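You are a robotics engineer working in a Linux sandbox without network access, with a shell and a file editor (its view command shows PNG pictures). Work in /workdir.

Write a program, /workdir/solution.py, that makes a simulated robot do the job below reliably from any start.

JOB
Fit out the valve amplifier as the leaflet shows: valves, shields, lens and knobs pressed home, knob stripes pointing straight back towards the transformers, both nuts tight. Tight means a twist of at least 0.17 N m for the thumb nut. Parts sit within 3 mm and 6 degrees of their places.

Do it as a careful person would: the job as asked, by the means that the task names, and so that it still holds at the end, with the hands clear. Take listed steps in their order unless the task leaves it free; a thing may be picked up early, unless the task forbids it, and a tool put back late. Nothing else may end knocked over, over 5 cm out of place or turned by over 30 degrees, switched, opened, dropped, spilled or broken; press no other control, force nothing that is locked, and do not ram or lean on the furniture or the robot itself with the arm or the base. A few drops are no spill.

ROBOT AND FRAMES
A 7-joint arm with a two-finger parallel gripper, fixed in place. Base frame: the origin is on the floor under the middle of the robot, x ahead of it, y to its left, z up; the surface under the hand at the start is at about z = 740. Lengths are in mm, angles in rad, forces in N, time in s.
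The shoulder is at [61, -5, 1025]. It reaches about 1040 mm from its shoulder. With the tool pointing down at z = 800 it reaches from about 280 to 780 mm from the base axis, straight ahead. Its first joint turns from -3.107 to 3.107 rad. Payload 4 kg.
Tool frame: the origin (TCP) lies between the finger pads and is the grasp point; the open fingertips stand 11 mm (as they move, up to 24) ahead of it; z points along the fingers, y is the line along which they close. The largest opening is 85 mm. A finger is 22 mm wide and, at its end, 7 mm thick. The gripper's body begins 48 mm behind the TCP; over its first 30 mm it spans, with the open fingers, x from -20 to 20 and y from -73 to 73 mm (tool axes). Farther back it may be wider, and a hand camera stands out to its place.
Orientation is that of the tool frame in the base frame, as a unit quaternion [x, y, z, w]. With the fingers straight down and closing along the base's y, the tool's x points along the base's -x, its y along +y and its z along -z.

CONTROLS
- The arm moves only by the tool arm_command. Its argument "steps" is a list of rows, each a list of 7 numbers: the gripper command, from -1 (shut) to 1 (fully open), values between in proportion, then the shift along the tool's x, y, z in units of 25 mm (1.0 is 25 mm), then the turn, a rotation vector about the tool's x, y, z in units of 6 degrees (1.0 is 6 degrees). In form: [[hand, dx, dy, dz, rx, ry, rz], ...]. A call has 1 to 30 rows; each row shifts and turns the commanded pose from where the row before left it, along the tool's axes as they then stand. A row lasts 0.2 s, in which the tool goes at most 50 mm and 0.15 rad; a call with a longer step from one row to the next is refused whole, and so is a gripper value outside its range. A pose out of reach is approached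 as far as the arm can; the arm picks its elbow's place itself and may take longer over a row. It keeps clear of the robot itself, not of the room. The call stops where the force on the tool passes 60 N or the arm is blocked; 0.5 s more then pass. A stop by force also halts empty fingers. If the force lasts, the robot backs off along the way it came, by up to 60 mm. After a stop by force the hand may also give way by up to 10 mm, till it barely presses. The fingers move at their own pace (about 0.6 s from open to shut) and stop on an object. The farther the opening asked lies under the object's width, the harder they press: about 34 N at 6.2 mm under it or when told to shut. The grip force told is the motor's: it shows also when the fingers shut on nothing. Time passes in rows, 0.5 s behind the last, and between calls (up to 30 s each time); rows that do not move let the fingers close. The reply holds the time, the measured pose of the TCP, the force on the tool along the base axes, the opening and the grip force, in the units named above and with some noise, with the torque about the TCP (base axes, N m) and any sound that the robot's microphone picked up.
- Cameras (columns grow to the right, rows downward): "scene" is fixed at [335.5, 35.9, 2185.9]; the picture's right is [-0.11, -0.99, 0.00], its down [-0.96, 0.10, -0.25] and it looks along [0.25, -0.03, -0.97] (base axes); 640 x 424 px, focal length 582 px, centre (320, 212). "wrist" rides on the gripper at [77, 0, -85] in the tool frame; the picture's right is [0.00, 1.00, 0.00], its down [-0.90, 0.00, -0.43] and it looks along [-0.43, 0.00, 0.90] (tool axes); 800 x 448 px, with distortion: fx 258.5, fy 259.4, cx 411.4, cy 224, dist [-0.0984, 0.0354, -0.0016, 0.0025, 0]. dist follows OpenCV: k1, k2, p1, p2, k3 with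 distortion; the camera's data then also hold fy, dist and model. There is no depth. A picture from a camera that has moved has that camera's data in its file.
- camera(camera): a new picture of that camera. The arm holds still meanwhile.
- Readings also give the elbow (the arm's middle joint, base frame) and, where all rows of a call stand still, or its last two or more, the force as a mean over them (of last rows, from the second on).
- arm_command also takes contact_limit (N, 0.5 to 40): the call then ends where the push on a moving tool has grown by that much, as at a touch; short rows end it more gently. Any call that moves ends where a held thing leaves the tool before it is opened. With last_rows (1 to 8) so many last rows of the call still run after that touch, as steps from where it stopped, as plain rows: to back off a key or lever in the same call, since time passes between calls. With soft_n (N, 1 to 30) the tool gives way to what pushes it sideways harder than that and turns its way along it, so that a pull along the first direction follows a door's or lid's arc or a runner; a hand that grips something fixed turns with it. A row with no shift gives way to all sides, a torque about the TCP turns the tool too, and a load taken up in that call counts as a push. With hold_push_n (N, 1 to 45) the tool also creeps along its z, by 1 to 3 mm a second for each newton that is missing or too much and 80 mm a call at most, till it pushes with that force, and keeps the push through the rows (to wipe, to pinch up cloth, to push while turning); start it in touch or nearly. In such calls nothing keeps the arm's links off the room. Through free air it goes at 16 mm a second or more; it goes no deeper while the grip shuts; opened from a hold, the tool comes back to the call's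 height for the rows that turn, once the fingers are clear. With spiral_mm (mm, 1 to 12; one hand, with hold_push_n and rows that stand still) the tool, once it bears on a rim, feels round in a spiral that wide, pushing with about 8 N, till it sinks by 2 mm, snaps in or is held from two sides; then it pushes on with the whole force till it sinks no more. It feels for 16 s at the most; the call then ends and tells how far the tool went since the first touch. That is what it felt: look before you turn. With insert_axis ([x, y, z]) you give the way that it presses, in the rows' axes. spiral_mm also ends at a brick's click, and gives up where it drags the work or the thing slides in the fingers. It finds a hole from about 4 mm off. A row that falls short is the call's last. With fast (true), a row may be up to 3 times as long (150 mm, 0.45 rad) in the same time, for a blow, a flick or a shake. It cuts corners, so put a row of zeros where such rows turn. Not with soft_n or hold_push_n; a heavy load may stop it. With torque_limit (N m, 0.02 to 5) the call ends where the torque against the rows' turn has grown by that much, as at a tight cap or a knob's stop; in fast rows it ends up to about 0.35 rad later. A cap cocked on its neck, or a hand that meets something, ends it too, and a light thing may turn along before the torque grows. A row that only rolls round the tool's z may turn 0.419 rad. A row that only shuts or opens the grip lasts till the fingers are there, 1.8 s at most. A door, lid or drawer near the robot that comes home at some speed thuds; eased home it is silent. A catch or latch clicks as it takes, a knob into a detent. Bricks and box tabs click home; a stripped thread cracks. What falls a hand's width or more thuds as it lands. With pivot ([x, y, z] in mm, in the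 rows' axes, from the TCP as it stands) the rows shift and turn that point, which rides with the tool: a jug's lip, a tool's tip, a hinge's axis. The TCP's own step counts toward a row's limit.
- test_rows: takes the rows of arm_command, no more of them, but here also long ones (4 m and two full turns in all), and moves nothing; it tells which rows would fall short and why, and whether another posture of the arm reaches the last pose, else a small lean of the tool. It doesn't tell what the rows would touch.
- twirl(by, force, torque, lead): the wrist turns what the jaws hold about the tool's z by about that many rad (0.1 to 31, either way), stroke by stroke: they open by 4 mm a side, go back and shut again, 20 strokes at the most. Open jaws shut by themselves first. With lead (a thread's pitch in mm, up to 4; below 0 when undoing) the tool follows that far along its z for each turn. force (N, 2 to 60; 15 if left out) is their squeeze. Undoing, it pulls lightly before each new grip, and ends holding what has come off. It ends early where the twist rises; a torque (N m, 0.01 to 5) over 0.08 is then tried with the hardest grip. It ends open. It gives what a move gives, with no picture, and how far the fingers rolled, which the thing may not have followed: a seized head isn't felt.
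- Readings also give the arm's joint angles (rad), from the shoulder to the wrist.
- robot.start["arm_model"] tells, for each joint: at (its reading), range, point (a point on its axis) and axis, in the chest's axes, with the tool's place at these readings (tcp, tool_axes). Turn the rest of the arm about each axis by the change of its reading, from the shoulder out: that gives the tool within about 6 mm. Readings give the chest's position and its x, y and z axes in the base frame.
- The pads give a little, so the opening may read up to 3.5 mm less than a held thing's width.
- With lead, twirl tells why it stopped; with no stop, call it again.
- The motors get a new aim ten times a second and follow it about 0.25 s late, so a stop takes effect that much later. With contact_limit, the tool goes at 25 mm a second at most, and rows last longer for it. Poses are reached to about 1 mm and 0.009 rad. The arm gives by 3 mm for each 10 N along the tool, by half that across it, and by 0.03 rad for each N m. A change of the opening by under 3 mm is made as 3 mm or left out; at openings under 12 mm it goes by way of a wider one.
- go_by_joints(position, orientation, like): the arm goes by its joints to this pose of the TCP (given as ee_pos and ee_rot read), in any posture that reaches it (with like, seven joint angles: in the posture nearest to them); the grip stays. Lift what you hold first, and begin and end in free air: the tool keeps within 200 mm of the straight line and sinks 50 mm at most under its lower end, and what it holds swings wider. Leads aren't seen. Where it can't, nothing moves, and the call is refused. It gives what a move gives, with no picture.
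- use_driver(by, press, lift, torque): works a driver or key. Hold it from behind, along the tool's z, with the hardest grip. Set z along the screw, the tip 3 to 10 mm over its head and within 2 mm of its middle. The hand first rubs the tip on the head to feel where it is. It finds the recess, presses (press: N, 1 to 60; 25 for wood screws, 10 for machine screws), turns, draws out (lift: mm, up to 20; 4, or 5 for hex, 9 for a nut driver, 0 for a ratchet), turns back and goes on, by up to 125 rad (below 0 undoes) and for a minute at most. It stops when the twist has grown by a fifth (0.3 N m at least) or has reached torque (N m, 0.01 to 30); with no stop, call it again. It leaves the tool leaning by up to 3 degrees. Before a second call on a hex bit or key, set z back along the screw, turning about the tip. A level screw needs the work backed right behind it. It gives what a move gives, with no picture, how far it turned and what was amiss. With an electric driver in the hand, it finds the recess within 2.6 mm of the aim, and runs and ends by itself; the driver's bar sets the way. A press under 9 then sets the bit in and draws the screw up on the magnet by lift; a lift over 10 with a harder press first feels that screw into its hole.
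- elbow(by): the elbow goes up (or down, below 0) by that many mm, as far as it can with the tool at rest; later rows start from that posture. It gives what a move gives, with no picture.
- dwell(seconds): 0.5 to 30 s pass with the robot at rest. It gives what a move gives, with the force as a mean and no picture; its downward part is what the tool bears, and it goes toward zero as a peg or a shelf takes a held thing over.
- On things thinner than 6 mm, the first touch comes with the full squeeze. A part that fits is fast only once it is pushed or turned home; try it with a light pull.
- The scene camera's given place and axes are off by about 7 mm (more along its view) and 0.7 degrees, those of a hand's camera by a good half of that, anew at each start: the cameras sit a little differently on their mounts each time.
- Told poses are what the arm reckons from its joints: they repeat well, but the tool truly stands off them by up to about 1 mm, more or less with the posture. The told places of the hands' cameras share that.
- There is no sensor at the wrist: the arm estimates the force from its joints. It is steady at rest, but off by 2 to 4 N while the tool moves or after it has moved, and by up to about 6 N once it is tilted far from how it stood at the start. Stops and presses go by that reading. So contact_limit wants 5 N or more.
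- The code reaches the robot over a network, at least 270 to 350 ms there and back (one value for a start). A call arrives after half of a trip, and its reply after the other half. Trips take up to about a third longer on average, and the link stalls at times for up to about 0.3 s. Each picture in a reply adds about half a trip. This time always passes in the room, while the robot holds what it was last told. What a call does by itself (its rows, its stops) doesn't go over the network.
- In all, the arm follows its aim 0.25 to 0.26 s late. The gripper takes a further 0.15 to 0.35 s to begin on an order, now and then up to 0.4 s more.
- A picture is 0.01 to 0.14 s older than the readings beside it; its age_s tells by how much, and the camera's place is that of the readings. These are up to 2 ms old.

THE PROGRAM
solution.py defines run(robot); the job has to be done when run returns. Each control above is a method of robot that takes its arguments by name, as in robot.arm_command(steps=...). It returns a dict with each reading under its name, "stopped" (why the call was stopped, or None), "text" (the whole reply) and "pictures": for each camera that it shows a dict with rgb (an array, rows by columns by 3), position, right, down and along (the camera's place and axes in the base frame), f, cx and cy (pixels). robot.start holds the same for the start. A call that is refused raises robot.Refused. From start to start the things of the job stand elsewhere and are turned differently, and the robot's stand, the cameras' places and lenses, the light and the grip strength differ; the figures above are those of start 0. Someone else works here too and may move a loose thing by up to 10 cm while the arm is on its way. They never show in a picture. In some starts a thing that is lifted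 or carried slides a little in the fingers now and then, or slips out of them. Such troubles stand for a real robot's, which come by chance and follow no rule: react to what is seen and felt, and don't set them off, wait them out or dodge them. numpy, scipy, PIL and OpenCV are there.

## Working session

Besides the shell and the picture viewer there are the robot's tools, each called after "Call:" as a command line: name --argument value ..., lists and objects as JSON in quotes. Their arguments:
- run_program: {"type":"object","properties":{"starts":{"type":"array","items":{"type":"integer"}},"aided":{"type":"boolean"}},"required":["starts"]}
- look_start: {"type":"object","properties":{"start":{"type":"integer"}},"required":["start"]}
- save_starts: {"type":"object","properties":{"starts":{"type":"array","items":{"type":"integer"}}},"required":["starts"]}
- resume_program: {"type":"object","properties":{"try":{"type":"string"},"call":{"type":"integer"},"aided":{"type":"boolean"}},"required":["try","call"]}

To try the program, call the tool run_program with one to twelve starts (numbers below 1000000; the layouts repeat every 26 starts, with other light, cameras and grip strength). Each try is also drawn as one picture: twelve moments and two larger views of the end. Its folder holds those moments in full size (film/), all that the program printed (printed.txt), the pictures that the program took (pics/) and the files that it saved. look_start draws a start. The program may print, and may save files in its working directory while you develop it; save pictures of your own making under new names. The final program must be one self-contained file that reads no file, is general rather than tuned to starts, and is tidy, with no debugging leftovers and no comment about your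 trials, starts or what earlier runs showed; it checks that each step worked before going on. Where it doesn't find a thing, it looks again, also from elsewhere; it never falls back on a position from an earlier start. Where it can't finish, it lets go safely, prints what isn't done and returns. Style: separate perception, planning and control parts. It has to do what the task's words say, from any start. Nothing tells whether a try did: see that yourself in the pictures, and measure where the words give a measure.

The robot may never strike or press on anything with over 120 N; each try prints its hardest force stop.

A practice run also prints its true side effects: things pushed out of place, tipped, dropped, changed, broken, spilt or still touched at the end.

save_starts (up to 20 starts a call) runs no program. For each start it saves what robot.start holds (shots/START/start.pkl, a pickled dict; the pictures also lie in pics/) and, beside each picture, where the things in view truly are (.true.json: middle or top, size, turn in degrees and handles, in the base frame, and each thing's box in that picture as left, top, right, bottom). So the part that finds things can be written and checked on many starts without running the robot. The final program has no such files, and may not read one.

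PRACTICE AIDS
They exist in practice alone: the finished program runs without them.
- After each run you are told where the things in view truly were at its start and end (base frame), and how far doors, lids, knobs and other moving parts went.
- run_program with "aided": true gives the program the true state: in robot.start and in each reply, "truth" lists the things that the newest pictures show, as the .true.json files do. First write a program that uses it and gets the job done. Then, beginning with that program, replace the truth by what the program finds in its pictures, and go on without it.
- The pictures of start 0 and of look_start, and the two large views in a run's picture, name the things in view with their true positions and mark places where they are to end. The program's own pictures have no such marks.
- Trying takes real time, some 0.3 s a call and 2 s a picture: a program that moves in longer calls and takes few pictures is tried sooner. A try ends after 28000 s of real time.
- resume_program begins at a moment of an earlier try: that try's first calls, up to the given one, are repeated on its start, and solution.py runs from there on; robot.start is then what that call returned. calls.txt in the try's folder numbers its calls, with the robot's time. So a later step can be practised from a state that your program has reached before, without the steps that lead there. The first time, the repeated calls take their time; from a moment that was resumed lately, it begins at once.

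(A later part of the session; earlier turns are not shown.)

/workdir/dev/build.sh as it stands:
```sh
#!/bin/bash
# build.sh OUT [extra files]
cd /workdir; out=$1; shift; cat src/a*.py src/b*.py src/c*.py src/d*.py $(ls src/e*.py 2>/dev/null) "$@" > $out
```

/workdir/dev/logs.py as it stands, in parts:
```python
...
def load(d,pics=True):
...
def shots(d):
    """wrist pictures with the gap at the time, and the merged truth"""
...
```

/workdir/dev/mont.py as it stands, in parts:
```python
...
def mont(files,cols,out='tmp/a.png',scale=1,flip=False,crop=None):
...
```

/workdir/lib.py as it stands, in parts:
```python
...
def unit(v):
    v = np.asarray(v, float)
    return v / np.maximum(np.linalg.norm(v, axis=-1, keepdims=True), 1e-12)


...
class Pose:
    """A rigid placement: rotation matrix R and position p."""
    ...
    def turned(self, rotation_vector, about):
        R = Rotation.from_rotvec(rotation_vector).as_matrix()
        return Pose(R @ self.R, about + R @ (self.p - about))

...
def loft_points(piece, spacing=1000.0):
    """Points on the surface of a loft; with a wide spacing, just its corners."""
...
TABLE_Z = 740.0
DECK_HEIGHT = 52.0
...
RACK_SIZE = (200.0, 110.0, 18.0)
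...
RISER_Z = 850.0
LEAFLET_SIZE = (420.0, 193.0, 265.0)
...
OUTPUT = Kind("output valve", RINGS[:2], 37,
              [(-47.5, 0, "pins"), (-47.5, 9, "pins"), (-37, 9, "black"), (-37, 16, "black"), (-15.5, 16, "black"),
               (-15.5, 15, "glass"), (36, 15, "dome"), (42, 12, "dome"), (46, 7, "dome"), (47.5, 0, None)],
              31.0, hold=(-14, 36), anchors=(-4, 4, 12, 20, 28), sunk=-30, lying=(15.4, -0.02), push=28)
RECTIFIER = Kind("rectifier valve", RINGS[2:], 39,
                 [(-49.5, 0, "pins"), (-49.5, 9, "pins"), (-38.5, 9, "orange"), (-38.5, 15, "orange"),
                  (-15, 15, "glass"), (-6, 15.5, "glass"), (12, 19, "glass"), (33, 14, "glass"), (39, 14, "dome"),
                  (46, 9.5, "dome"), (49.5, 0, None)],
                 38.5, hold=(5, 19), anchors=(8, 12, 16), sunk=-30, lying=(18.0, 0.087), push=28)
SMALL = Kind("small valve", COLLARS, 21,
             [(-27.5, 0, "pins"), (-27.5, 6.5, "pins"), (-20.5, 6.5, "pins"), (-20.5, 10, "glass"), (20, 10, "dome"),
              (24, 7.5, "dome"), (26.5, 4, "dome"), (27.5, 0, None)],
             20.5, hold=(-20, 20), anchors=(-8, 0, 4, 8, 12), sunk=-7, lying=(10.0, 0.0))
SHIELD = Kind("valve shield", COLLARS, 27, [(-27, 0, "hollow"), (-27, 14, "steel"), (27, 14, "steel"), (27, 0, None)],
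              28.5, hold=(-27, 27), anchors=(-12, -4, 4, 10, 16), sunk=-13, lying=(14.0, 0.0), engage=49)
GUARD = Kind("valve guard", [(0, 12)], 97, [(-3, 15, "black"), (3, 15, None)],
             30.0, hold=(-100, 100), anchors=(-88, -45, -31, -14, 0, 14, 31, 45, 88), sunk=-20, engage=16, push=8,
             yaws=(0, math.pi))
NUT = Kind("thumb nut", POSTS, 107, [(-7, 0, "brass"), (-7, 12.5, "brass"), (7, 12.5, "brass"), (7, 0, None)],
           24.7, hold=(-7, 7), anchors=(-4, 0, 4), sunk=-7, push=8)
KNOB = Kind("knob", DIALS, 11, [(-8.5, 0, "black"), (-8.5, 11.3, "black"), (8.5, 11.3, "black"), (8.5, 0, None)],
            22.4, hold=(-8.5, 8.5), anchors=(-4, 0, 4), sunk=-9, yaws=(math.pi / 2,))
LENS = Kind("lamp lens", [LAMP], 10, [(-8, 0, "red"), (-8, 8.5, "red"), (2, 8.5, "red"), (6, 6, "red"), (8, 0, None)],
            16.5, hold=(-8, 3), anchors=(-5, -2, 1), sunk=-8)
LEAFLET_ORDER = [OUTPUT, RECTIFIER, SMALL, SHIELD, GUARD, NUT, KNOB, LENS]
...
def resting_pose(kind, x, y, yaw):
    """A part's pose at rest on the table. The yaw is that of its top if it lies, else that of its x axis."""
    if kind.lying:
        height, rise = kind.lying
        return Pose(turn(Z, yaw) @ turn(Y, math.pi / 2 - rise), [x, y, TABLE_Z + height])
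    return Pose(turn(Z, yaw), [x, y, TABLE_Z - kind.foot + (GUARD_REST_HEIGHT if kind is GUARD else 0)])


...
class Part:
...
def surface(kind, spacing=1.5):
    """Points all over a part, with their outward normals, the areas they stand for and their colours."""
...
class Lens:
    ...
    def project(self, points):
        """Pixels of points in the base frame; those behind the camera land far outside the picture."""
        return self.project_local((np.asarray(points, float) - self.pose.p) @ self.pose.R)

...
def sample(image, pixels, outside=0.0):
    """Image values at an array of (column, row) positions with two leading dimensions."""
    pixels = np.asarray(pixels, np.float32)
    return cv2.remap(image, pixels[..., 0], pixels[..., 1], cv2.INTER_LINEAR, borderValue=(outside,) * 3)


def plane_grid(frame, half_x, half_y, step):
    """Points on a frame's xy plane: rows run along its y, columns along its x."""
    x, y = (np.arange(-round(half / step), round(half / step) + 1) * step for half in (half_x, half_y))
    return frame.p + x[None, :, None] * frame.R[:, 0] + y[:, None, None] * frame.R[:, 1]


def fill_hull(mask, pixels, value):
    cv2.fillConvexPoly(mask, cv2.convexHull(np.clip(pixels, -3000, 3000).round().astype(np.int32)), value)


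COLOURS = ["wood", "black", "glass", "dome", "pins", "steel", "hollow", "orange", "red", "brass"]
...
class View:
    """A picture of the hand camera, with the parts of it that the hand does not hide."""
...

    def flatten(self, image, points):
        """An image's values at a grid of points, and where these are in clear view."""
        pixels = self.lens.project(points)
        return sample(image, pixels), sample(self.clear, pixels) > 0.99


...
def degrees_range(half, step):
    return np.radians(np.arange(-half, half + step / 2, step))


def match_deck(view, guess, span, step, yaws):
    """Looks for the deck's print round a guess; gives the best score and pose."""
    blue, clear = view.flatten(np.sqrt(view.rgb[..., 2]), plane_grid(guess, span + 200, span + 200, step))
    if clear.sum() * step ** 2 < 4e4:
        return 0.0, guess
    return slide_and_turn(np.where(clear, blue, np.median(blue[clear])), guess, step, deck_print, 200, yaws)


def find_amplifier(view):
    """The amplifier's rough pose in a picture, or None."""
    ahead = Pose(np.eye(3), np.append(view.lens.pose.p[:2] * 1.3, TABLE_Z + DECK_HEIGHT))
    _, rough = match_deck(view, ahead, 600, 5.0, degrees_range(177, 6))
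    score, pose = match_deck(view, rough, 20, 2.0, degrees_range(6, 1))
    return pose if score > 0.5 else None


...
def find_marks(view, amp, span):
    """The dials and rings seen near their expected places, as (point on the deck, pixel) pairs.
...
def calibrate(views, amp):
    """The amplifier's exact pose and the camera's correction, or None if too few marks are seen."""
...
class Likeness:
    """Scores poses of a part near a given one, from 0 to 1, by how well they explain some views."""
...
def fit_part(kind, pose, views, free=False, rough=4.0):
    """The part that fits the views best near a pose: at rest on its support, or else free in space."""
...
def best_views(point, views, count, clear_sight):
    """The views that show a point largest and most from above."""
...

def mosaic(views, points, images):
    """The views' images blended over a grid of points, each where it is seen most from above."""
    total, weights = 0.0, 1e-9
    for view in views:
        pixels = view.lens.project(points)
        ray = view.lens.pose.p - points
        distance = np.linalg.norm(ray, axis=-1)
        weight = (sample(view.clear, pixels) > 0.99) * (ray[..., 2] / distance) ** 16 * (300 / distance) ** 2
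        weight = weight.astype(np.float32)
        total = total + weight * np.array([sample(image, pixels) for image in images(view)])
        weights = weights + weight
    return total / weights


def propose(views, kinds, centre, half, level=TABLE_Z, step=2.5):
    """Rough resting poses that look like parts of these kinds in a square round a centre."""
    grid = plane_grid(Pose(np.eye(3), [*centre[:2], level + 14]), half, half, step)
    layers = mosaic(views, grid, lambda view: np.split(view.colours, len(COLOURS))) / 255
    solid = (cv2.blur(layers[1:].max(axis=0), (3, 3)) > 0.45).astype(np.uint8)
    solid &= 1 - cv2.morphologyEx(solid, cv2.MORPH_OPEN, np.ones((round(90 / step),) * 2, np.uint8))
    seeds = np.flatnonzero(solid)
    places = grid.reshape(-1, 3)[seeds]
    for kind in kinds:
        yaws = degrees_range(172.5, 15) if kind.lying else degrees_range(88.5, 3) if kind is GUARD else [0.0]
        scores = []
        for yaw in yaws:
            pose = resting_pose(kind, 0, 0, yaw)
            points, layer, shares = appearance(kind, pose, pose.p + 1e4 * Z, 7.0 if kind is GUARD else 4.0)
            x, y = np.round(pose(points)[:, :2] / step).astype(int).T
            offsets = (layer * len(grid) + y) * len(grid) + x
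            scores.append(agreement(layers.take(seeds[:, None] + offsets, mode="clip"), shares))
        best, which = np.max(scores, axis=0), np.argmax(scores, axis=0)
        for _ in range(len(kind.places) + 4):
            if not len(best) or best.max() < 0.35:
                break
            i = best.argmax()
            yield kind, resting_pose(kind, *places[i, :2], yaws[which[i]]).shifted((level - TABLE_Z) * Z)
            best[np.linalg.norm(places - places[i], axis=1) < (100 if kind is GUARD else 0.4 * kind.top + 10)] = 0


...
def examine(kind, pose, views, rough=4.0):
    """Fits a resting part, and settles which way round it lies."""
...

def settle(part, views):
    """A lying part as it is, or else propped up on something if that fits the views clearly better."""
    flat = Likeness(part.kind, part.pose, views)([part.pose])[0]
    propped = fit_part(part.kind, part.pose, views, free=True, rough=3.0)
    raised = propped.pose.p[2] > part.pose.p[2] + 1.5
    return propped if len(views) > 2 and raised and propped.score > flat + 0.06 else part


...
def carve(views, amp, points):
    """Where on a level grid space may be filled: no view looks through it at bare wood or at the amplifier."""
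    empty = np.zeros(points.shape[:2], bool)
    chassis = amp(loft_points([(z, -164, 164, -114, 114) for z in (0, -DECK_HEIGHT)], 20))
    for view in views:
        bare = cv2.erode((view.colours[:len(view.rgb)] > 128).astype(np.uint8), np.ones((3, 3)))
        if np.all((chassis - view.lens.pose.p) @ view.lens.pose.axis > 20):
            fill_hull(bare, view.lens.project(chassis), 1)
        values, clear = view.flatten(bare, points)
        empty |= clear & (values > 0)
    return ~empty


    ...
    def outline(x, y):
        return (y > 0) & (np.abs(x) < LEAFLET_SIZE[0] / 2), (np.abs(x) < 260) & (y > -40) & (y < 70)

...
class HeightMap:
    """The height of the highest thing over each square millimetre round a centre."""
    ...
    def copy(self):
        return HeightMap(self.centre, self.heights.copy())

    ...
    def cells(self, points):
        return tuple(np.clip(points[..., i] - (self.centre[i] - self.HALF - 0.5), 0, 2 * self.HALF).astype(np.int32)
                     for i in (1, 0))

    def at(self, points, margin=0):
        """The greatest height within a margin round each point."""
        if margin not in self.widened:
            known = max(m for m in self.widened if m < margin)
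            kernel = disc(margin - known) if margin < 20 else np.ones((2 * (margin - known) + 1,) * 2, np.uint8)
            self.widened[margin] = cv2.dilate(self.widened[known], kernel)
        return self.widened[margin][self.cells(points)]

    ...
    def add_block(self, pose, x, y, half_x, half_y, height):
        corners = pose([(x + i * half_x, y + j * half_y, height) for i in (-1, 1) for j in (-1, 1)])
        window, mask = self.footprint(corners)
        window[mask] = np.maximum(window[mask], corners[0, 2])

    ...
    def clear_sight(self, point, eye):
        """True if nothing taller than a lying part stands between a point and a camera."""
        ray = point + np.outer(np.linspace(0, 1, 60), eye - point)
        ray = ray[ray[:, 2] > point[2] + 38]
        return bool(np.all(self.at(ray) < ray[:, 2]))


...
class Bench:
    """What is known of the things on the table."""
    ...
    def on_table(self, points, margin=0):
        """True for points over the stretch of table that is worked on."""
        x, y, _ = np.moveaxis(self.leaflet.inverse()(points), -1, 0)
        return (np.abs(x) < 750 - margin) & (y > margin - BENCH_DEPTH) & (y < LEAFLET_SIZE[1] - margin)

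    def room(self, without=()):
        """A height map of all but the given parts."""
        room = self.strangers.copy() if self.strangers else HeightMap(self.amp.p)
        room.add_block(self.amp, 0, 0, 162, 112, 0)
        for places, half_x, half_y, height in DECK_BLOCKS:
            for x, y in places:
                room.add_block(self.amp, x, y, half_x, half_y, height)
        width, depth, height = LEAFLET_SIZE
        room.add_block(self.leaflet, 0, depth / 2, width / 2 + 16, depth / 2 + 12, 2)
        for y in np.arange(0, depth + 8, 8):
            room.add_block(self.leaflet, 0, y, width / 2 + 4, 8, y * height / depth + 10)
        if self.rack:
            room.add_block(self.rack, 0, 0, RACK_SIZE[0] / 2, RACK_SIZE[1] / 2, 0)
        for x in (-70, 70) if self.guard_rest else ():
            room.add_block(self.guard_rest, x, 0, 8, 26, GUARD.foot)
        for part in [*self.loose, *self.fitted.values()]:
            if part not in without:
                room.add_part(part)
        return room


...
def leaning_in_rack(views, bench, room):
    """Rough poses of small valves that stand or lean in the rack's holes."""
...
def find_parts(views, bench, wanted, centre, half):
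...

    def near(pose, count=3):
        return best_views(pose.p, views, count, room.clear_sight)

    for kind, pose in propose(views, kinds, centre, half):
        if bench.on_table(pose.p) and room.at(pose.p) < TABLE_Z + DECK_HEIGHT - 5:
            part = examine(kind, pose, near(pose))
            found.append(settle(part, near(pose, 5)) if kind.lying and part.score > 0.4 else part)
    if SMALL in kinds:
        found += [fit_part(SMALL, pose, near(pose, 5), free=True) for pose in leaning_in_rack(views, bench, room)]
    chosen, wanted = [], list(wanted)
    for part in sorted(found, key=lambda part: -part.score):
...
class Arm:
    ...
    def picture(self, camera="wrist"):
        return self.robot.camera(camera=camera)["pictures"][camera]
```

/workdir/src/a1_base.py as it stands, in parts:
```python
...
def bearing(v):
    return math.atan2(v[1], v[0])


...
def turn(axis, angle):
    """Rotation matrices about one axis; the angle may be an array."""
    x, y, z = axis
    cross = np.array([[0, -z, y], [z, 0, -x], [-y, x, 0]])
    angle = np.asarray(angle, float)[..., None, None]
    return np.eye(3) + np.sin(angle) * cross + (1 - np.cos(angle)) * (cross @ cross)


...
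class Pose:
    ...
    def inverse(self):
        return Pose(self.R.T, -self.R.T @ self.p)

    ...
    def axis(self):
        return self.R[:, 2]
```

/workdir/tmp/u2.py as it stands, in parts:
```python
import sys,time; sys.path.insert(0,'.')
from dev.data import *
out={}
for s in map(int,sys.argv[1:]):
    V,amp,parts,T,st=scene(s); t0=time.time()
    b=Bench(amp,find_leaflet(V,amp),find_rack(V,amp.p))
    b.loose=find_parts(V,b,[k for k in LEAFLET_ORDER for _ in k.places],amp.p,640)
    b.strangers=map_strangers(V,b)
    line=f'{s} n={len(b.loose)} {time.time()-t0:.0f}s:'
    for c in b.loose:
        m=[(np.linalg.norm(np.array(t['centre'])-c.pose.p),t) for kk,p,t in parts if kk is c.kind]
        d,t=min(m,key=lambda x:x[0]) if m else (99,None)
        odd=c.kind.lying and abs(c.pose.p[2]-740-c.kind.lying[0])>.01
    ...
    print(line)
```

Call:
run_program --starts '[19,20,21,22,23,24,25]' --aided true

```text
start 19: the program ran to its end; ended at 75 s after 34 calls; force stops 0; side effects: none; picture: runs/017_start19/film.png
truly, at the start (base frame, mm): valve amplifier middle [725.0, 40.0, 821.0], turned -90.0 degrees; valve guard middle [774.0, -288.0, 757.0], turned -87.0 degrees; small valve middle [523.0, 301.0, 750.0], turned 98.0 degrees; small valve middle [806.0, 321.0, 750.0], turned 34.0 degrees; small valve middle [811.0, 260.0, 750.0], turned 52.0 degrees; output valve middle [582.0, 500.0, 755.0], turned -43.0 degrees; output valve middle [737.0, 474.0, 755.0], turned 161.0 degrees; rectifier valve middle [930.0, 359.0, 758.0], turned 90.0 degrees; valve shield middle [802.0, 376.0, 754.0], turned -172.0 degrees; valve shield middle [501.0, 132.0, 754.0], turned 46.0 degrees; valve shield middle [474.0, 296.0, 754.0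], turned -122.0 degrees; amplifier knob middle [671.0, -158.0, 748.0], turned -37.0 degrees; amplifier knob middle [666.0, -234.0, 748.0], turned -66.0 degrees; amplifier knob middle [496.0, -325.0, 748.0], turned -47.0 degrees; amplifier knob middle [678.0, -340.0, 748.0], turned -47.0 degrees; lamp lens middle [570.0, -299.0, 748.0], turned -2.0 degrees
truly, at the end (base frame, mm): valve amplifier middle [725.0, 40.0, 821.0], turned -90.0 degrees; valve guard middle [774.0, -288.0, 757.0], turned -87.0 degrees; small valve middle [523.0, 301.0, 750.0], turned 98.0 degrees; small valve middle [806.0, 321.0, 750.0], turned 34.0 degrees; small valve middle [811.0, 260.0, 750.0], turned 52.0 degrees; output valve middle [582.0, 500.0, 755.0], turned -43.0 degrees; output valve middle [737.0, 474.0, 755.0], turned 161.0 degrees; rectifier valve middle [930.0, 359.0, 758.0], turned 90.0 degrees; valve shield middle [802.0, 376.0, 754.0], turned -172.0 degrees; valve shield middle [501.0, 132.0, 754.0], turned 46.0 degrees; valve shield middle [474.0, 296.0, 754.0], turned -122.0 degrees; amplifier knob middle [671.0, -158.0, 748.0], turned -37.0 degrees; amplifier knob middle [666.0, -234.0, 748.0], turned -66.0 degrees; amplifier knob middle [496.0, -325.0, 748.0], turned -47.0 degrees; amplifier knob middle [678.0, -340.0, 748.0], turned -47.0 degrees; lamp lens middle [570.0, -299.0, 748.0], turned -2.0 degrees

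start 20: the program ran to its end; ended at 72 s after 34 calls; force stops 0; side effects: none; picture: runs/017_start20/film.png
truly, at the start (base frame, mm): valve amplifier middle [625.0, -10.0, 821.0], turned -90.0 degrees; valve guard middle [764.0, -344.0, 757.0], turned -82.0 degrees; small valve middle [743.0, 260.0, 750.0], turned -175.0 degrees; small valve middle [356.0, 292.0, 750.0], turned -11.0 degrees; small valve middle [650.0, 335.0, 750.0], turned -124.0 degrees; output valve middle [675.0, 230.0, 755.0], turned 167.0 degrees; output valve middle [416.0, 80.0, 755.0], turned -67.0 degrees; rectifier valve middle [369.0, 215.0, 758.0], turned 26.0 degrees; valve shield middle [740.0, 416.0, 754.0], turned -78.0 degrees; valve shield middle [840.0, 367.0, 754.0], turned -51.0 degrees; valve shield middle [629.0, 446.0, 754.0], turned -149.0 degrees; amplifier knob middle [472.0, -184.0, 748.0], turned 97.0 degrees; amplifier knob middle [430.0, -267.0, 748.0], turned 120.0 degrees; amplifier knob middle [503.0, -291.0, 748.0], turned -89.0 degrees; amplifier knob middle [671.0, -471.0, 748.0], turned 154.0 degrees; lamp lens middle [648.0, -304.0, 748.0], turned -89.0 degrees
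truly, at the end (base frame, mm): valve amplifier middle [625.0, -10.0, 821.0], turned -90.0 degrees; valve guard middle [764.0, -344.0, 757.0], turned -82.0 degrees; small valve middle [743.0, 260.0, 750.0], turned -175.0 degrees; small valve middle [356.0, 292.0, 750.0], turned -11.0 degrees; small valve middle [650.0, 335.0, 750.0], turned -124.0 degrees; output valve middle [675.0, 230.0, 755.0], turned 167.0 degrees; output valve middle [416.0, 80.0, 755.0], turned -67.0 degrees; rectifier valve middle [369.0, 215.0, 758.0], turned 26.0 degrees; valve shield middle [740.0, 416.0, 754.0], turned -78.0 degrees; valve shield middle [840.0, 367.0, 754.0], turned -51.0 degrees; valve shield middle [629.0, 446.0, 754.0], turned -149.0 degrees; amplifier knob middle [472.0, -184.0, 748.0], turned 97.0 degrees; amplifier knob middle [430.0, -267.0, 748.0], turned 120.0 degrees; amplifier knob middle [503.0, -291.0, 748.0], turned -89.0 degrees; amplifier knob middle [671.0, -471.0, 748.0], turned 154.0 degrees; lamp lens middle [648.0, -304.0, 748.0], turned -89.0 degrees

start 21: the program ran to its end; ended at 77 s after 34 calls; force stops 0; side effects: none; picture: runs/017_start21/film.png
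truly, at the start (base frame, mm): valve amplifier middle [725.0, -10.0, 821.0], turned -90.0 degrees; valve guard middle [783.0, -322.0, 757.0], turned -88.0 degrees; small valve middle [568.0, 276.0, 750.0], turned 116.0 degrees; small valve middle [663.0, 440.0, 750.0], turned -9.0 degrees; small valve middle [562.0, 107.0, 750.0], turned 43.0 degrees; output valve middle [574.0, 408.0, 755.0], turned 109.0 degrees; output valve middle [490.0, -16.0, 755.0], turned -89.0 degrees; rectifier valve middle [762.0, 333.0, 758.0], turned 137.0 degrees; valve shield middle [534.0, 189.0, 754.0], turned -153.0 degrees; valve shield middle [974.0, 239.0, 754.0], turned -26.0 degrees; valve shield middle [910.0, 344.0, 754.0], turned -147.0 degrees; amplifier knob middle [531.0, -159.0, 748.0], turned 97.0 degrees; amplifier knob middle [520.0, -221.0, 748.0], turned -104.0 degrees; amplifier knob middle [690.0, -203.0, 748.0], turned -69.0 degrees; amplifier knob middle [557.0, -271.0, 748.0], turned -25.0 degrees; lamp lens middle [561.0, -367.0, 748.0], turned 173.0 degrees
truly, at the end (base frame, mm): valve amplifier middle [725.0, -10.0, 821.0], turned -90.0 degrees; valve guard middle [783.0, -322.0, 757.0], turned -88.0 degrees; small valve middle [568.0, 276.0, 750.0], turned 116.0 degrees; small valve middle [663.0, 440.0, 750.0], turned -9.0 degrees; small valve middle [562.0, 107.0, 750.0], turned 43.0 degrees; output valve middle [574.0, 408.0, 755.0], turned 109.0 degrees; output valve middle [490.0, -16.0, 755.0], turned -89.0 degrees; rectifier valve middle [762.0, 333.0, 758.0], turned 137.0 degrees; valve shield middle [534.0, 189.0, 754.0], turned -153.0 degrees; valve shield middle [974.0, 239.0, 754.0], turned -26.0 degrees; valve shield middle [910.0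, 344.0, 754.0], turned -147.0 degrees; amplifier knob middle [531.0, -159.0, 748.0], turned 97.0 degrees; amplifier knob middle [520.0, -221.0, 748.0], turned -104.0 degrees; amplifier knob middle [690.0, -203.0, 748.0], turned -69.0 degrees; amplifier knob middle [557.0, -271.0, 748.0], turned -25.0 degrees; lamp lens middle [561.0, -367.0, 748.0], turned 173.0 degrees

start 22: the program ran to its end; ended at 73 s after 34 calls; force stops 0; side effects: none; picture: runs/017_start22/film.png
truly, at the start (base frame, mm): valve amplifier middle [675.0, -60.0, 821.0], turned -90.0 degrees; valve guard middle [761.0, -416.0, 757.0], turned -82.0 degrees; small valve middle [532.0, 126.0, 750.0], turned -6.0 degrees; small valve middle [494.0, -87.0, 750.0], turned 159.0 degrees; small valve middle [752.0, 177.0, 750.0], turned 46.0 degrees; output valve middle [524.0, 15.0, 755.0], turned -42.0 degrees; output valve middle [849.0, 393.0, 755.0], turned -150.0 degrees; rectifier valve middle [640.0, 405.0, 758.0], turned -43.0 degrees; valve shield middle [440.0, 135.0, 754.0], turned -35.0 degrees; valve shield middle [731.0, 331.0, 754.0], turned 133.0 degrees; valve shield middle [463.0, 388.0, 754.0], turned 170.0 degrees; amplifier knob middle [461.0, -212.0, 748.0], turned -75.0 degrees; amplifier knob middle [670.0, -379.0, 748.0], turned -136.0 degrees; amplifier knob middle [555.0, -399.0, 748.0], turned -66.0 degrees; amplifier knob middle [536.0, -354.0, 748.0], turned 91.0 degrees; lamp lens middle [627.0, -369.0, 748.0], turned -35.0 degrees
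truly, at the end (base frame, mm): valve amplifier middle [675.0, -60.0, 821.0], turned -90.0 degrees; valve guard middle [761.0, -416.0, 757.0], turned -82.0 degrees; small valve middle [532.0, 126.0, 750.0], turned -6.0 degrees; small valve middle [494.0, -87.0, 750.0], turned 159.0 degrees; small valve middle [752.0, 177.0, 750.0], turned 46.0 degrees; output valve middle [524.0, 15.0, 755.0], turned -42.0 degrees; output valve middle [849.0, 393.0, 755.0], turned -150.0 degrees; rectifier valve middle [640.0, 405.0, 758.0], turned -43.0 degrees; valve shield middle [440.0, 135.0, 754.0], turned -35.0 degrees; valve shield middle [731.0, 331.0, 754.0], turned 133.0 degrees; valve shield middle [463.0, 388.0, 754.0], turned 170.0 degrees; amplifier knob middle [461.0, -212.0, 748.0], turned -75.0 degrees; amplifier knob middle [670.0, -379.0, 748.0], turned -136.0 degrees; amplifier knob middle [555.0, -399.0, 748.0], turned -66.0 degrees; amplifier knob middle [536.0, -354.0, 748.0], turned 91.0 degrees; lamp lens middle [627.0, -369.0, 748.0], turned -35.0 degrees

start 23: the program ran to its end; ended at 78 s after 34 calls; force stops 0; side effects: none; picture: runs/017_start23/film.png
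truly, at the start (base frame, mm): valve amplifier middle [704.0, 5.0, 821.0], turned 6.0 degrees; valve guard middle [777.0, -268.0, 757.0], turned -113.0 degrees; small valve middle [740.0, 247.0, 772.0], turned 132.0 degrees; small valve middle [637.0, 232.0, 750.0], turned 164.0 degrees; output valve middle [766.0, 451.0, 755.0], turned 91.0 degrees; output valve middle [796.0, 225.0, 755.0], turned -164.0 degrees; rectifier valve middle [592.0, 450.0, 758.0], turned 140.0 degrees; valve shield middle [533.0, 316.0, 754.0], turned 177.0 degrees; valve shield middle [882.0, 288.0, 754.0], turned -31.0 degrees; valve shield middle [836.0, 353.0, 754.0], turned 5.0 degrees; amplifier knob middle [670.0, -231.0, 748.0], turned -85.0 degrees; amplifier knob middle [674.0, -182.0, 748.0], turned -132.0 degrees; amplifier knob middle [553.0, -292.0, 748.0], turned -52.0 degrees; amplifier knob middle [669.0, -495.0, 748.0], turned -56.0 degrees; lamp lens middle [639.0, -398.0, 748.0], turned -86.0 degrees; thumb nut middle [585.0, -220.0, 747.0], turned -87.0 degrees
truly, at the end (base frame, mm): valve amplifier middle [704.0, 5.0, 821.0], turned 6.0 degrees; valve guard middle [777.0, -268.0, 757.0], turned -113.0 degrees; small valve middle [740.0, 247.0, 772.0], turned 132.0 degrees; small valve middle [875.0, 224.0, 750.0], turned 49.0 degrees; small valve middle [637.0, 232.0, 750.0], turned 164.0 degrees; output valve middle [766.0, 451.0, 755.0], turned 91.0 degrees; output valve middle [796.0, 225.0, 755.0], turned -164.0 degrees; rectifier valve middle [592.0, 450.0, 758.0], turned 140.0 degrees; valve shield middle [533.0, 316.0, 754.0], turned 177.0 degrees; valve shield middle [882.0, 288.0, 754.0], turned -31.0 degrees; valve shield middle [836.0, 353.0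, 754.0], turned 5.0 degrees; amplifier knob middle [670.0, -231.0, 748.0], turned -85.0 degrees; amplifier knob middle [674.0, -182.0, 748.0], turned -132.0 degrees; amplifier knob middle [553.0, -292.0, 748.0], turned -52.0 degrees; amplifier knob middle [669.0, -495.0, 748.0], turned -56.0 degrees; lamp lens middle [639.0, -398.0, 748.0], turned -86.0 degrees

start 24: the program ran to its end; ended at 75 s after 34 calls; force stops 0; side effects: none; picture: runs/017_start24/film.png
truly, at the start (base frame, mm): valve amplifier middle [625.0, -260.0, 821.0], turned -90.0 degrees; valve guard middle [708.0, -596.0, 757.0], turned -97.0 degrees; small valve middle [752.0, -44.0, 750.0], turned 131.0 degrees; small valve middle [608.0, -61.0, 750.0], turned -106.0 degrees; small valve middle [497.0, 63.0, 750.0], turned -49.0 degrees; output valve middle [743.0, 24.0, 755.0], turned -103.0 degrees; output valve middle [463.0, 110.0, 755.0], turned -108.0 degrees; rectifier valve middle [409.0, -189.0, 758.0], turned -22.0 degrees; valve shield middle [719.0, 167.0, 754.0], turned -165.0 degrees; valve shield middle [448.0, 67.0, 754.0], turned 81.0 degrees; valve shield middle [436.0, -15.0, 754.0], turned 146.0 degrees; amplifier knob middle [524.0, -454.0, 748.0], turned -22.0 degrees; amplifier knob middle [441.0, -509.0, 748.0], turned -141.0 degrees; amplifier knob middle [637.0, -675.0, 748.0], turned -141.0 degrees; amplifier knob middle [513.0, -546.0, 748.0], turned -43.0 degrees; lamp lens middle [481.0, -698.0, 748.0], turned 152.0 degrees
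truly, at the end (base frame, mm): valve amplifier middle [625.0, -260.0, 821.0], turned -90.0 degrees; valve guard middle [708.0, -596.0, 757.0], turned -97.0 degrees; small valve middle [752.0, -44.0, 750.0], turned 131.0 degrees; small valve middle [608.0, -61.0, 750.0], turned -106.0 degrees; small valve middle [497.0, 63.0, 750.0], turned -49.0 degrees; output valve middle [743.0, 24.0, 755.0], turned -103.0 degrees; output valve middle [463.0, 110.0, 755.0], turned -108.0 degrees; rectifier valve middle [409.0, -189.0, 758.0], turned -22.0 degrees; valve shield middle [719.0, 167.0, 754.0], turned -165.0 degrees; valve shield middle [448.0, 67.0, 754.0], turned 81.0 degrees; valve shield middle [436.0, -15.0, 754.0], turned 146.0 degrees; amplifier knob middle [524.0, -454.0, 748.0], turned -22.0 degrees; amplifier knob middle [441.0, -509.0, 748.0], turned -141.0 degrees; amplifier knob middle [637.0, -675.0, 748.0], turned -141.0 degrees; amplifier knob middle [513.0, -546.0, 748.0], turned -43.0 degrees; lamp lens middle [481.0, -698.0, 748.0], turned 152.0 degrees

start 25: the program ran to its end; ended at 68 s after 34 calls; force stops 0; side effects: none; picture: runs/017_start25/film.png
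truly, at the start (base frame, mm): valve amplifier middle [526.0, -32.0, 821.0], turned 10.0 degrees; valve guard middle [652.0, -347.0, 757.0], turned -79.0 degrees; small valve middle [683.0, 149.0, 750.0], turned 164.0 degrees; small valve middle [445.0, 277.0, 750.0], turned -58.0 degrees; small valve middle [680.0, 210.0, 750.0], turned 6.0 degrees; output valve middle [590.0, 415.0, 755.0], turned -118.0 degrees; output valve middle [481.0, 236.0, 755.0], turned -109.0 degrees; rectifier valve middle [919.0, 271.0, 758.0], turned -85.0 degrees; valve shield middle [763.0, 176.0, 754.0], turned -180.0 degrees; valve shield middle [773.0, 406.0, 754.0], turned 64.0 degrees; valve shield middle [747.0, 238.0, 754.0], turned 39.0 degrees; amplifier knob middle [556.0, -213.0, 748.0], turned -42.0 degrees; amplifier knob middle [441.0, -221.0, 748.0], turned 80.0 degrees; amplifier knob middle [537.0, -409.0, 748.0], turned 162.0 degrees; amplifier knob middle [578.0, -507.0, 748.0], turned 131.0 degrees; lamp lens middle [642.0, -557.0, 748.0], turned -46.0 degrees
truly, at the end (base frame, mm): valve amplifier middle [526.0, -32.0, 821.0], turned 10.0 degrees; valve guard middle [652.0, -347.0, 757.0], turned -79.0 degrees; small valve middle [683.0, 149.0, 750.0], turned 164.0 degrees; small valve middle [445.0, 277.0, 750.0], turned -58.0 degrees; small valve middle [680.0, 210.0, 750.0], turned 6.0 degrees; output valve middle [590.0, 415.0, 755.0], turned -118.0 degrees; output valve middle [481.0, 236.0, 755.0], turned -109.0 degrees; rectifier valve middle [919.0, 271.0, 758.0], turned -85.0 degrees; valve shield middle [763.0, 176.0, 754.0], turned -180.0 degrees; valve shield middle [773.0, 406.0, 754.0], turned 64.0 degrees; valve shield middle [747.0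, 238.0, 754.0], turned 39.0 degrees; amplifier knob middle [556.0, -213.0, 748.0], turned -42.0 degrees; amplifier knob middle [441.0, -221.0, 748.0], turned 80.0 degrees; amplifier knob middle [537.0, -409.0, 748.0], turned 162.0 degrees; amplifier knob middle [578.0, -507.0, 748.0], turned 131.0 degrees; lamp lens middle [642.0, -557.0, 748.0], turned -46.0 degrees
swing False [-0.34 -0.24 -0.    2.05 -0.07  0.68  0.12] [ 0.46  0.24 -0.2   1.36  0.04  1.55  2.49]
```

```bash
cd /workdir; cat > dev/data.py <<'E'
import sys,pickle,os; sys.path.insert(0,'/workdir')
from dev.logs import *; from dev.mont import *; from lib import *
import lib
np.set_printoptions(suppress=True,precision=2,linewidth=200)
NAMES={'output valve':OUTPUT,'rectifier valve':RECTIFIER,'small valve':SMALL,'valve shield':SHIELD,'valve guard':GUARD,'thumb nut':NUT,'amplifier knob':KNOB,'lamp lens':LENS}
KINDS={k.name:k for k in LEAFLET_ORDER}
def folder(s): return f'/workdir/runs/{"014" if s<12 else "016" if s<19 else "017"}_start{s}'
def scene(s):
    P,T,st=shots(folder(s)); f=f'/workdir/tmp/cal{s}.pkl'
    if not os.path.exists(f):
        V=[View(p_,g,np.zeros(6)) for p_,g in P]; amp,corr=calibrate(V,find_amplifier(V[0])); pickle.dump((amp.R,amp.p,corr),open(f,'wb'))
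    R,p,corr=pickle.load(open(f,'rb'))
    V=[View(p_,g,corr) for p_,g in P]; parts=[]
    for t in T:
        if t['name'] in NAMES:
            k=NAMES[t['name']]; y=t['yaw']+{OUTPUT:-90,RECTIFIER:-90,SMALL:-90,KNOB:90}.get(k,0)
            parts.append((k,resting_pose(k,*t['centre'][:2],math.radians(y)),t))
    return V,Pose(R,p),parts,T,st
def save_bench(s,b,st):
    P=lambda p:None if p is None else (p.R,p.p)
    pickle.dump((P(b.amp),P(b.leaflet),P(b.rack),b.strangers.heights.astype(np.int16),[(c.kind.name,P(c.pose),c.score) for c in b.loose],{k:v for k,v in st.items() if k!='pictures'}),open(f'/workdir/tmp/bench{s}.pkl','wb'))
def load_bench(s):
    a,l,r,h,parts,st=pickle.load(open(f'/workdir/tmp/bench{s}.pkl','rb'))
    b=Bench(Pose(*a),Pose(*l),r and Pose(*r)); b.strangers=HeightMap(b.amp.p,h.astype(np.float32)); b.loose=[Part(KINDS[n],Pose(*p),sc) for n,p,sc in parts]
    b.guard_rest=[c.pose for c in b.loose if c.kind is GUARD][0]
    return b,st
def draw(b,room=None):
    room=room or b.room(); im=cv2.applyColorMap(((room.heights-740)*1.6).clip(0,255).astype(np.uint8),cv2.COLORMAP_TURBO)
    for c in b.loose:
        if c.kind.lying: r,k=room.cells(c.pose([0,0,c.kind.top])); cv2.circle(im,(int(k),int(r)),5,(255,255,255),-1)
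    return np.ascontiguousarray(im.transpose(1,0,2)[::-1,::-1][420:1220,130:1470])
E
cat >> tmp/u2.py <<'E'
    save_bench(s,b,st)
E
(python3 tmp/u2.py `seq 0 2 25` & python3 tmp/u2.py `seq 1 2 25`; wait) 2>&1 | sort -n
```

```text
                                              ^^^^^^^^
                     ~~~~~^^^
    V,amp,parts,T,st=scene(s); t0=time.time()
    V=[View(p_,g,np.zeros(6)) for p_,g in P]; amp,corr=calibrate(V,find_amplifier(V[0])); pickle.dump((amp.R,amp.p,corr),open(f,'wb'))
  File "/workdir/dev/data.py", line 11, in scene
  File "/workdir/tmp/u2.py", line 5, in <module>
0 n=17 18s:
Traceback (most recent call last):
TypeError: cannot unpack non-iterable NoneType object
1 n=17 16s:
2 n=17 15s: outpu 0.79 d3.4; recti 0.78 d3.0; small 0.66 d2.4 tilt24/25;
3 n=17 16s: valve 0.82 d2.8; outpu 0.77 d3.1; outpu 0.71 d2.7;
4 n=17 14s:
5 n=17 14s:
6 n=17 16s: small 0.79 d3.4; valve 0.77 d3.4; small 0.66 d3.1;
7 n=17 16s:
8 n=17 15s: outpu 0.80 d2.8;
9 n=17 16s:
10 n=17 13s: knob 0.85 d2.9; valve 0.84 d2.7; outpu 0.84 d3.0; valve 0.81 d4.8; valve 0.78 d3.5;
11 n=17 13s:
12 n=17 18s: thumb 0.57 d0.2;
13 n=17 16s: valve 0.71 d5.6 tilt77/90;
14 n=17 16s:
15 n=17 15s: valve 0.79 d2.9;
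16 n=17 9s:
18 n=17 10s:
20 n=17 10s: small 0.71 d2.5; valve 0.70 d2.7;
22 n=17 10s:
24 n=17 8s: small 0.60 d3.0; valve 0.57 d1.7;
```

```bash
cd /workdir; cat > tmp/u3.py <<'E'
import sys,time; sys.path.insert(0,'.')
from dev.data import *
P,T,st=shots(folder(17)); V=[View(p_,g,np.zeros(6)) for p_,g in P]
amp=find_amplifier(V[0]); print(amp and amp.p)
G=[match_deck(v,amp,20,2.0,degrees_range(3,1)) for v in V]
print([(round(s,2),len(find_marks(v,g,16.))) for v,(s,g) in zip(V,G)])
mont([v.rgb[:,:,::-1].astype(np.uint8) for v in V[:6]],3,scale=.6)
E
python3 tmp/u3.py; (python3 tmp/u2.py 19 21 & python3 tmp/u2.py 23 25; wait) 2>&1 | sort -n
```

```text
[487.25 446.53 792.  ]
[(0.51, 0), (0.0, 0), (0.0, 0), (0.44, 0), (0.42, 0), (0.41, 0), (0.0, 0), (0.0, 0), (0.0, 0), (0.0, 0), (0.5, 0), (0.0, 0), (0.0, 0), (0.0, 0), (0.29, 0), (0.0, 0), (0.0, 0)]
                         ~~~~~~~~~~^^
            ~~~~~~~~~~^^^^^^^^^^^^^^^^^^^^^^^^^^^^^^^^^^^^^^^^^^^^^^^^^^^^^^^^^^^^
    b.loose=find_parts(V,b,[k for k in LEAFLET_ORDER for _ in k.places],amp.p,640)
    corners = pose([(x + i * half_x, y + j * half_y, height) for i in (-1, 1) for j in (-1, 1)])
    room, kinds, found = bench.room(), list(dict.fromkeys(wanted)), []
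    room.add_block(self.leaflet, 0, depth / 2, width / 2 + 16, depth / 2 + 12, 2)
    ~~~~~~~~~~~~~~^^^^^^^^^^^^^^^^^^^^^^^^^^^^^^^^^^^^^^^^^^^^^^^^^^^^^^^^^^^^^^^
  File "/workdir/lib.py", line 800, in add_block
  File "/workdir/lib.py", line 843, in room
  File "/workdir/lib.py", line 886, in find_parts
  File "/workdir/tmp/u2.py", line 7, in <module>
Traceback (most recent call last):
TypeError: 'NoneType' object is not callable
19 n=17 17s: small 0.68 d3.0;
21 n=17 11s: valve 0.70 d3.2; valve 0.58 d282.7;
23 n=17 17s: small 0.66 d1.1 tilt21/26;
```

View /workdir/tmp/a.png

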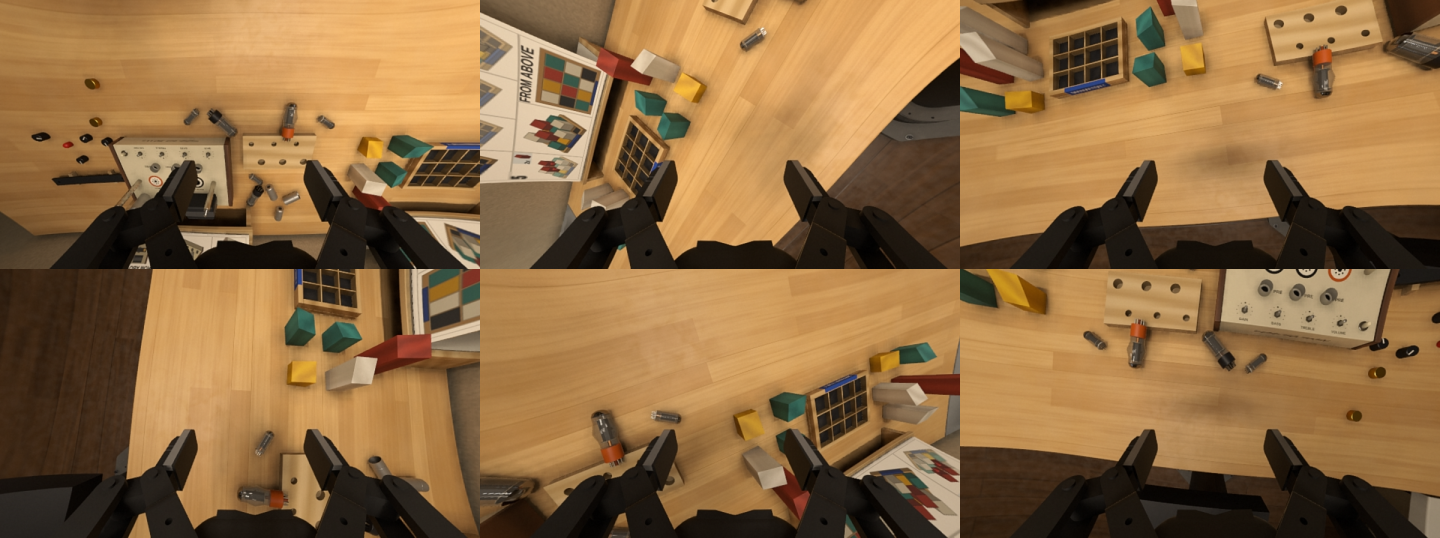

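```bash
cd /workdir; cat > tmp/u3.py <<'E'
import sys,time; sys.path.insert(0,'.')
from dev.data import *
def crop(p,v,txt,part=None):
    u=v.lens.project(p); im=cv2.getRectSubPix(v.rgb,(120,120),tuple(map(float,u)))*(170/np.median(v.rgb[:260,:,0]))
    im=cv2.resize(im[:,:,::-1].clip(0,255).astype(np.uint8),None,fx=2,fy=2)
    if part: q=(v.lens.project(part.pose(surface(part.kind)[0]))-u+59.5)*2; cv2.polylines(im,[cv2.convexHull(q.astype(np.int32))],True,(0,255,0))
    cv2.putText(im,txt,(2,12),0,.45,(255,255,255)); return im
ims=[]
V,amp,parts,T,st=scene(21); b,_=load_bench(21); room=b.room(without=b.loose)
p=np.array([974,239,754.]); print(b.leaflet.inverse()(p),room.at(p),[room.clear_sight(p,v.lens.pose.p) for v in V])
ims+=[crop(p,v,'21') for v in best_views(p,V,4,lambda a,b:True)]
f=[c for c in b.loose if c.kind is SHIELD][-1]; ims+=[crop(f.pose.p,v,'21f',f) for v in best_views(f.pose.p,V,2,lambda a,b:True)]
V,amp,parts,T,st=scene(13); b,_=load_bench(13)
f=[c for c in b.loose if c.kind is SHIELD and abs(c.pose.axis[2])>.1][0]; ims+=[crop(f.pose.p,v,'13',f) for v in best_views(f.pose.p,V,5,lambda a,b:True)]
V,amp,parts,T,st=scene(25); print(amp.p)
frame = Pose(turn(Z, bearing(amp.p) - math.pi / 2), [*amp.p[:2], RISER_Z + 6])
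ims.append(np.dstack([carve(V, amp, plane_grid(frame, 560, 560, 5.0)).astype(np.uint8)*255]*3)[::-1])
mont(ims,6)
sc=[]
for s in range(26):
    if s in(17,18,25): continue
    P,T,st=shots(folder(s)); v=View(*P[0],np.zeros(6)); a=find_amplifier(v); sc.append(round(match_deck(v,a,20,2.,degrees_range(2,1))[0],2))
print(sc)
E
python3 tmp/u3.py
```

```text
[-250.06   95.41  -96.  ] 760.0 [False, False, False, False, False, False, False, True, True, False, False, False, False, False, False, True, True]
[526.42 -31.17 791.75]
[0.8, 0.83, 0.69, 0.82, 0.82, 0.62, 0.75, 0.75, 0.8, 0.76, 0.79, 0.8, 0.77, 0.65, 0.77, 0.8, 0.8, 0.79, 0.71, 0.8, 0.82, 0.72, 0.82]
```

View /workdir/tmp/a.png

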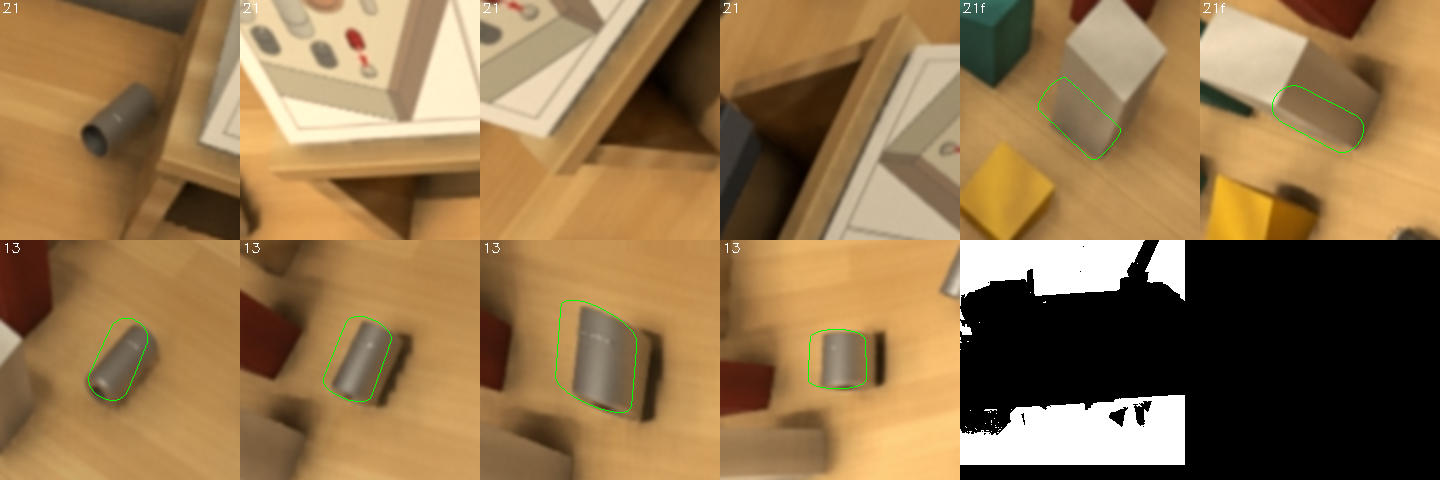

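```bash
cd /workdir; python3 - <<'E'
p='/workdir/src/b2_parts.py'; s=open(p).read()
s=s.replace('''def mosaic(views, points, images):
    """The views' images blended over a grid of points, each where it is seen most from above."""
    total, weights = 0.0, 1e-9
    for view in views:
        pixels = view.lens.project(points)
''','''def mosaic(views, points, images, screens=()):
    """The views' images blended over a grid of points, each where it is seen most from above.

    Screens are point sets whose hulls may block the sight.
    """
    total, weights = 0.0, 1e-9
    for view in views:
        pixels, clear = view.lens.project(points), view.clear.copy()
        for screen in screens:
            view.cover(clear, screen, 0)
''').replace("weight = (sample(view.clear, pixels) > 0.99) * (ray","weight = (sample(clear, pixels) > 0.99) * (ray")
s=s.replace("def propose(views, kinds, centre, half, level=TABLE_Z, step=2.5):","def propose(views, kinds, centre, half, screens, level=TABLE_Z, step=2.5):").replace("np.split(view.colours, len(COLOURS))) / 255","np.split(view.colours, len(COLOURS)), screens) / 255")
s=s.replace('''def settle(part, views):
    """A lying part as it is, or else propped up on something if that fits the views clearly better."""
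    flat = Likeness(part.kind, part.pose, views)([part.pose])[0]
    propped = fit_part(part.kind, part.pose, views, free=True, rough=3.0)
    raised = propped.pose.p[2] > part.pose.p[2] + 1.5
    return propped if len(views) > 2 and raised and propped.score > flat + 0.06 else part
''','''def prop_up(part, room):
    """A lying part as it is, or tipped up where one of its ends rests on something."""
    points = surface(part.kind, 2.0)[0]
    sunk = room.at(part.pose(points)) - part.pose(points)[:, 2]
    if np.count_nonzero(sunk > 3) < 10:
        return part
    end = np.sign(points[sunk.argmax(), 2])
    pivot = part.pose([0, 0, -end * (part.kind.top - part.kind.radius / 2)])
    for angle in np.arange(0, 0.5, 0.01):
        pose = part.pose.turned(unit(np.cross(part.pose.axis, Z)) * end * angle, pivot)
        if np.all(room.at(pose(points)) < pose(points)[:, 2] + 1.5):
            return Part(part.kind, pose, part.score)
    return part
''')
open(p,'w').write(s)
p='/workdir/src/b1_view.py'; s=open(p).read()
s=s.replace('''    def flatten(self, image, points):''','''    def cover(self, mask, points, value):
        """Paints the outline of a convex thing, given by points on it, into a mask of the picture."""
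        ahead = unit(points - self.lens.pose.p) @ self.lens.pose.axis > 0.35
        if np.count_nonzero(ahead) > 2:
            fill_hull(mask, self.lens.project(points[ahead]), value)

    def flatten(self, image, points):''').replace("return pose if score > 0.5 else None","return pose if score > 0.58 else None")
open(p,'w').write(s)
p='/workdir/src/b3_room.py'; s=open(p).read()
s=s.replace('''        if np.all((chassis - view.lens.pose.p) @ view.lens.pose.axis > 20):
            fill_hull(bare, view.lens.project(chassis), 1)
''','''        view.cover(bare, chassis, 1)
''')
s=s.replace("[*amp.p[:2], RISER_Z + 6])","[*amp.p[:2], RISER_Z + 6]) @ Pose(np.eye(3), 180 * Y)")
s=s.replace('''    def room(self, without=()):''','''    def screens(self):
        """The riser with the leaflet, and the amplifier, each as points on its outline."""
        width, depth, height = LEAFLET_SIZE
        return [self.leaflet(loft_points([(-20, -width / 2 - 14, width / 2 + 14, -10, depth),
                                          (height, -width / 2, width / 2, depth - 10, depth)], 30)),
                self.amp(loft_points([(z, -160, 160, -110, 110) for z in (0, -20)], 30))]

    def room(self, without=()):''')
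s=s.replace('''    def near(pose, count=3):
        return best_views(pose.p, views, count, room.clear_sight)

    for kind, pose in propose(views, kinds, centre, half):
        if bench.on_table(pose.p) and room.at(pose.p) < TABLE_Z + DECK_HEIGHT - 5:
            part = examine(kind, pose, near(pose))
            found.append(settle(part, near(pose, 5)) if kind.lying and part.score > 0.4 else part)
    if SMALL in kinds:
        found += [fit_part(SMALL, pose, near(pose, 5), free=True) for pose in leaning_in_rack(views, bench, room)]
''','''    def near(pose):
        return best_views(pose.p, views, 4, room.clear_sight)

    for kind, pose in propose(views, kinds, centre, half, bench.screens()):
        if bench.on_table(pose.p) and room.at(pose.p) < TABLE_Z + DECK_HEIGHT - 5:
            part = examine(kind, pose, near(pose))
            found.append(prop_up(part, rack) if kind.lying else part)
    if SMALL in kinds:
        found += [fit_part(SMALL, pose, near(pose), free=True) for pose in leaning_in_rack(views, bench, room)]
''').replace('''    room, kinds, found = bench.room(), list(dict.fromkeys(wanted)), []
''','''    room, rack, kinds, found = bench.room(), HeightMap(centre), list(dict.fromkeys(wanted)), []
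    if bench.rack:
        rack.add_block(bench.rack, 0, 0, RACK_SIZE[0] / 2 - 3, RACK_SIZE[1] / 2 - 3, 0)
''')
open(p,'w').write(s)
E
dev/build.sh lib.py; (python3 tmp/u2.py `seq 0 2 25` & python3 tmp/u2.py 1 3 5 7 9 11 13 15 19 21 23 25; wait) 2>&1 | sort -n
```

```text
0 n=17 16s:
1 n=17 16s:
2 n=17 15s: outpu 0.78 d3.6; recti 0.73 d3.2; small 0.66 d2.4 tilt24/25;
3 n=17 16s: valve 0.80 d2.5; valve 0.77 d2.9; outpu 0.76 d3.8; outpu 0.69 d3.1;
4 n=17 15s:
5 n=17 15s:
6 n=17 16s: small 0.77 d3.3; valve 0.77 d3.4; small 0.66 d3.5;
7 n=17 15s:
8 n=17 14s:
9 n=17 15s:
10 n=17 15s: thumb 0.86 d2.6; knob 0.84 d2.6; outpu 0.84 d3.1; valve 0.82 d4.8; valve 0.82 d2.7; valve 0.77 d3.7;
11 n=17 15s:
12 n=17 18s: outpu 0.72 d2.5;
13 n=17 17s: outpu 0.73 d2.6; valve 0.66 d7.3;
14 n=17 19s:
15 n=17 14s: valve 0.81 d3.0; lamp  0.59 d2.5;
16 n=17 12s:
18 n=17 16s: outpu 0.75 d3.2;
19 n=17 15s: small 0.65 d3.0;
20 n=17 16s: valve 0.68 d2.8; small 0.65 d2.9;
21 n=17 18s: valve 0.68 d3.6;
22 n=17 17s: outpu 0.78 d2.7;
23 n=17 14s: small 0.65 d1.1 tilt22/26;
24 n=17 10s: small 0.59 d3.6; valve 0.57 d1.7;
25 n=17 19s: valve 0.76 d2.5;
```

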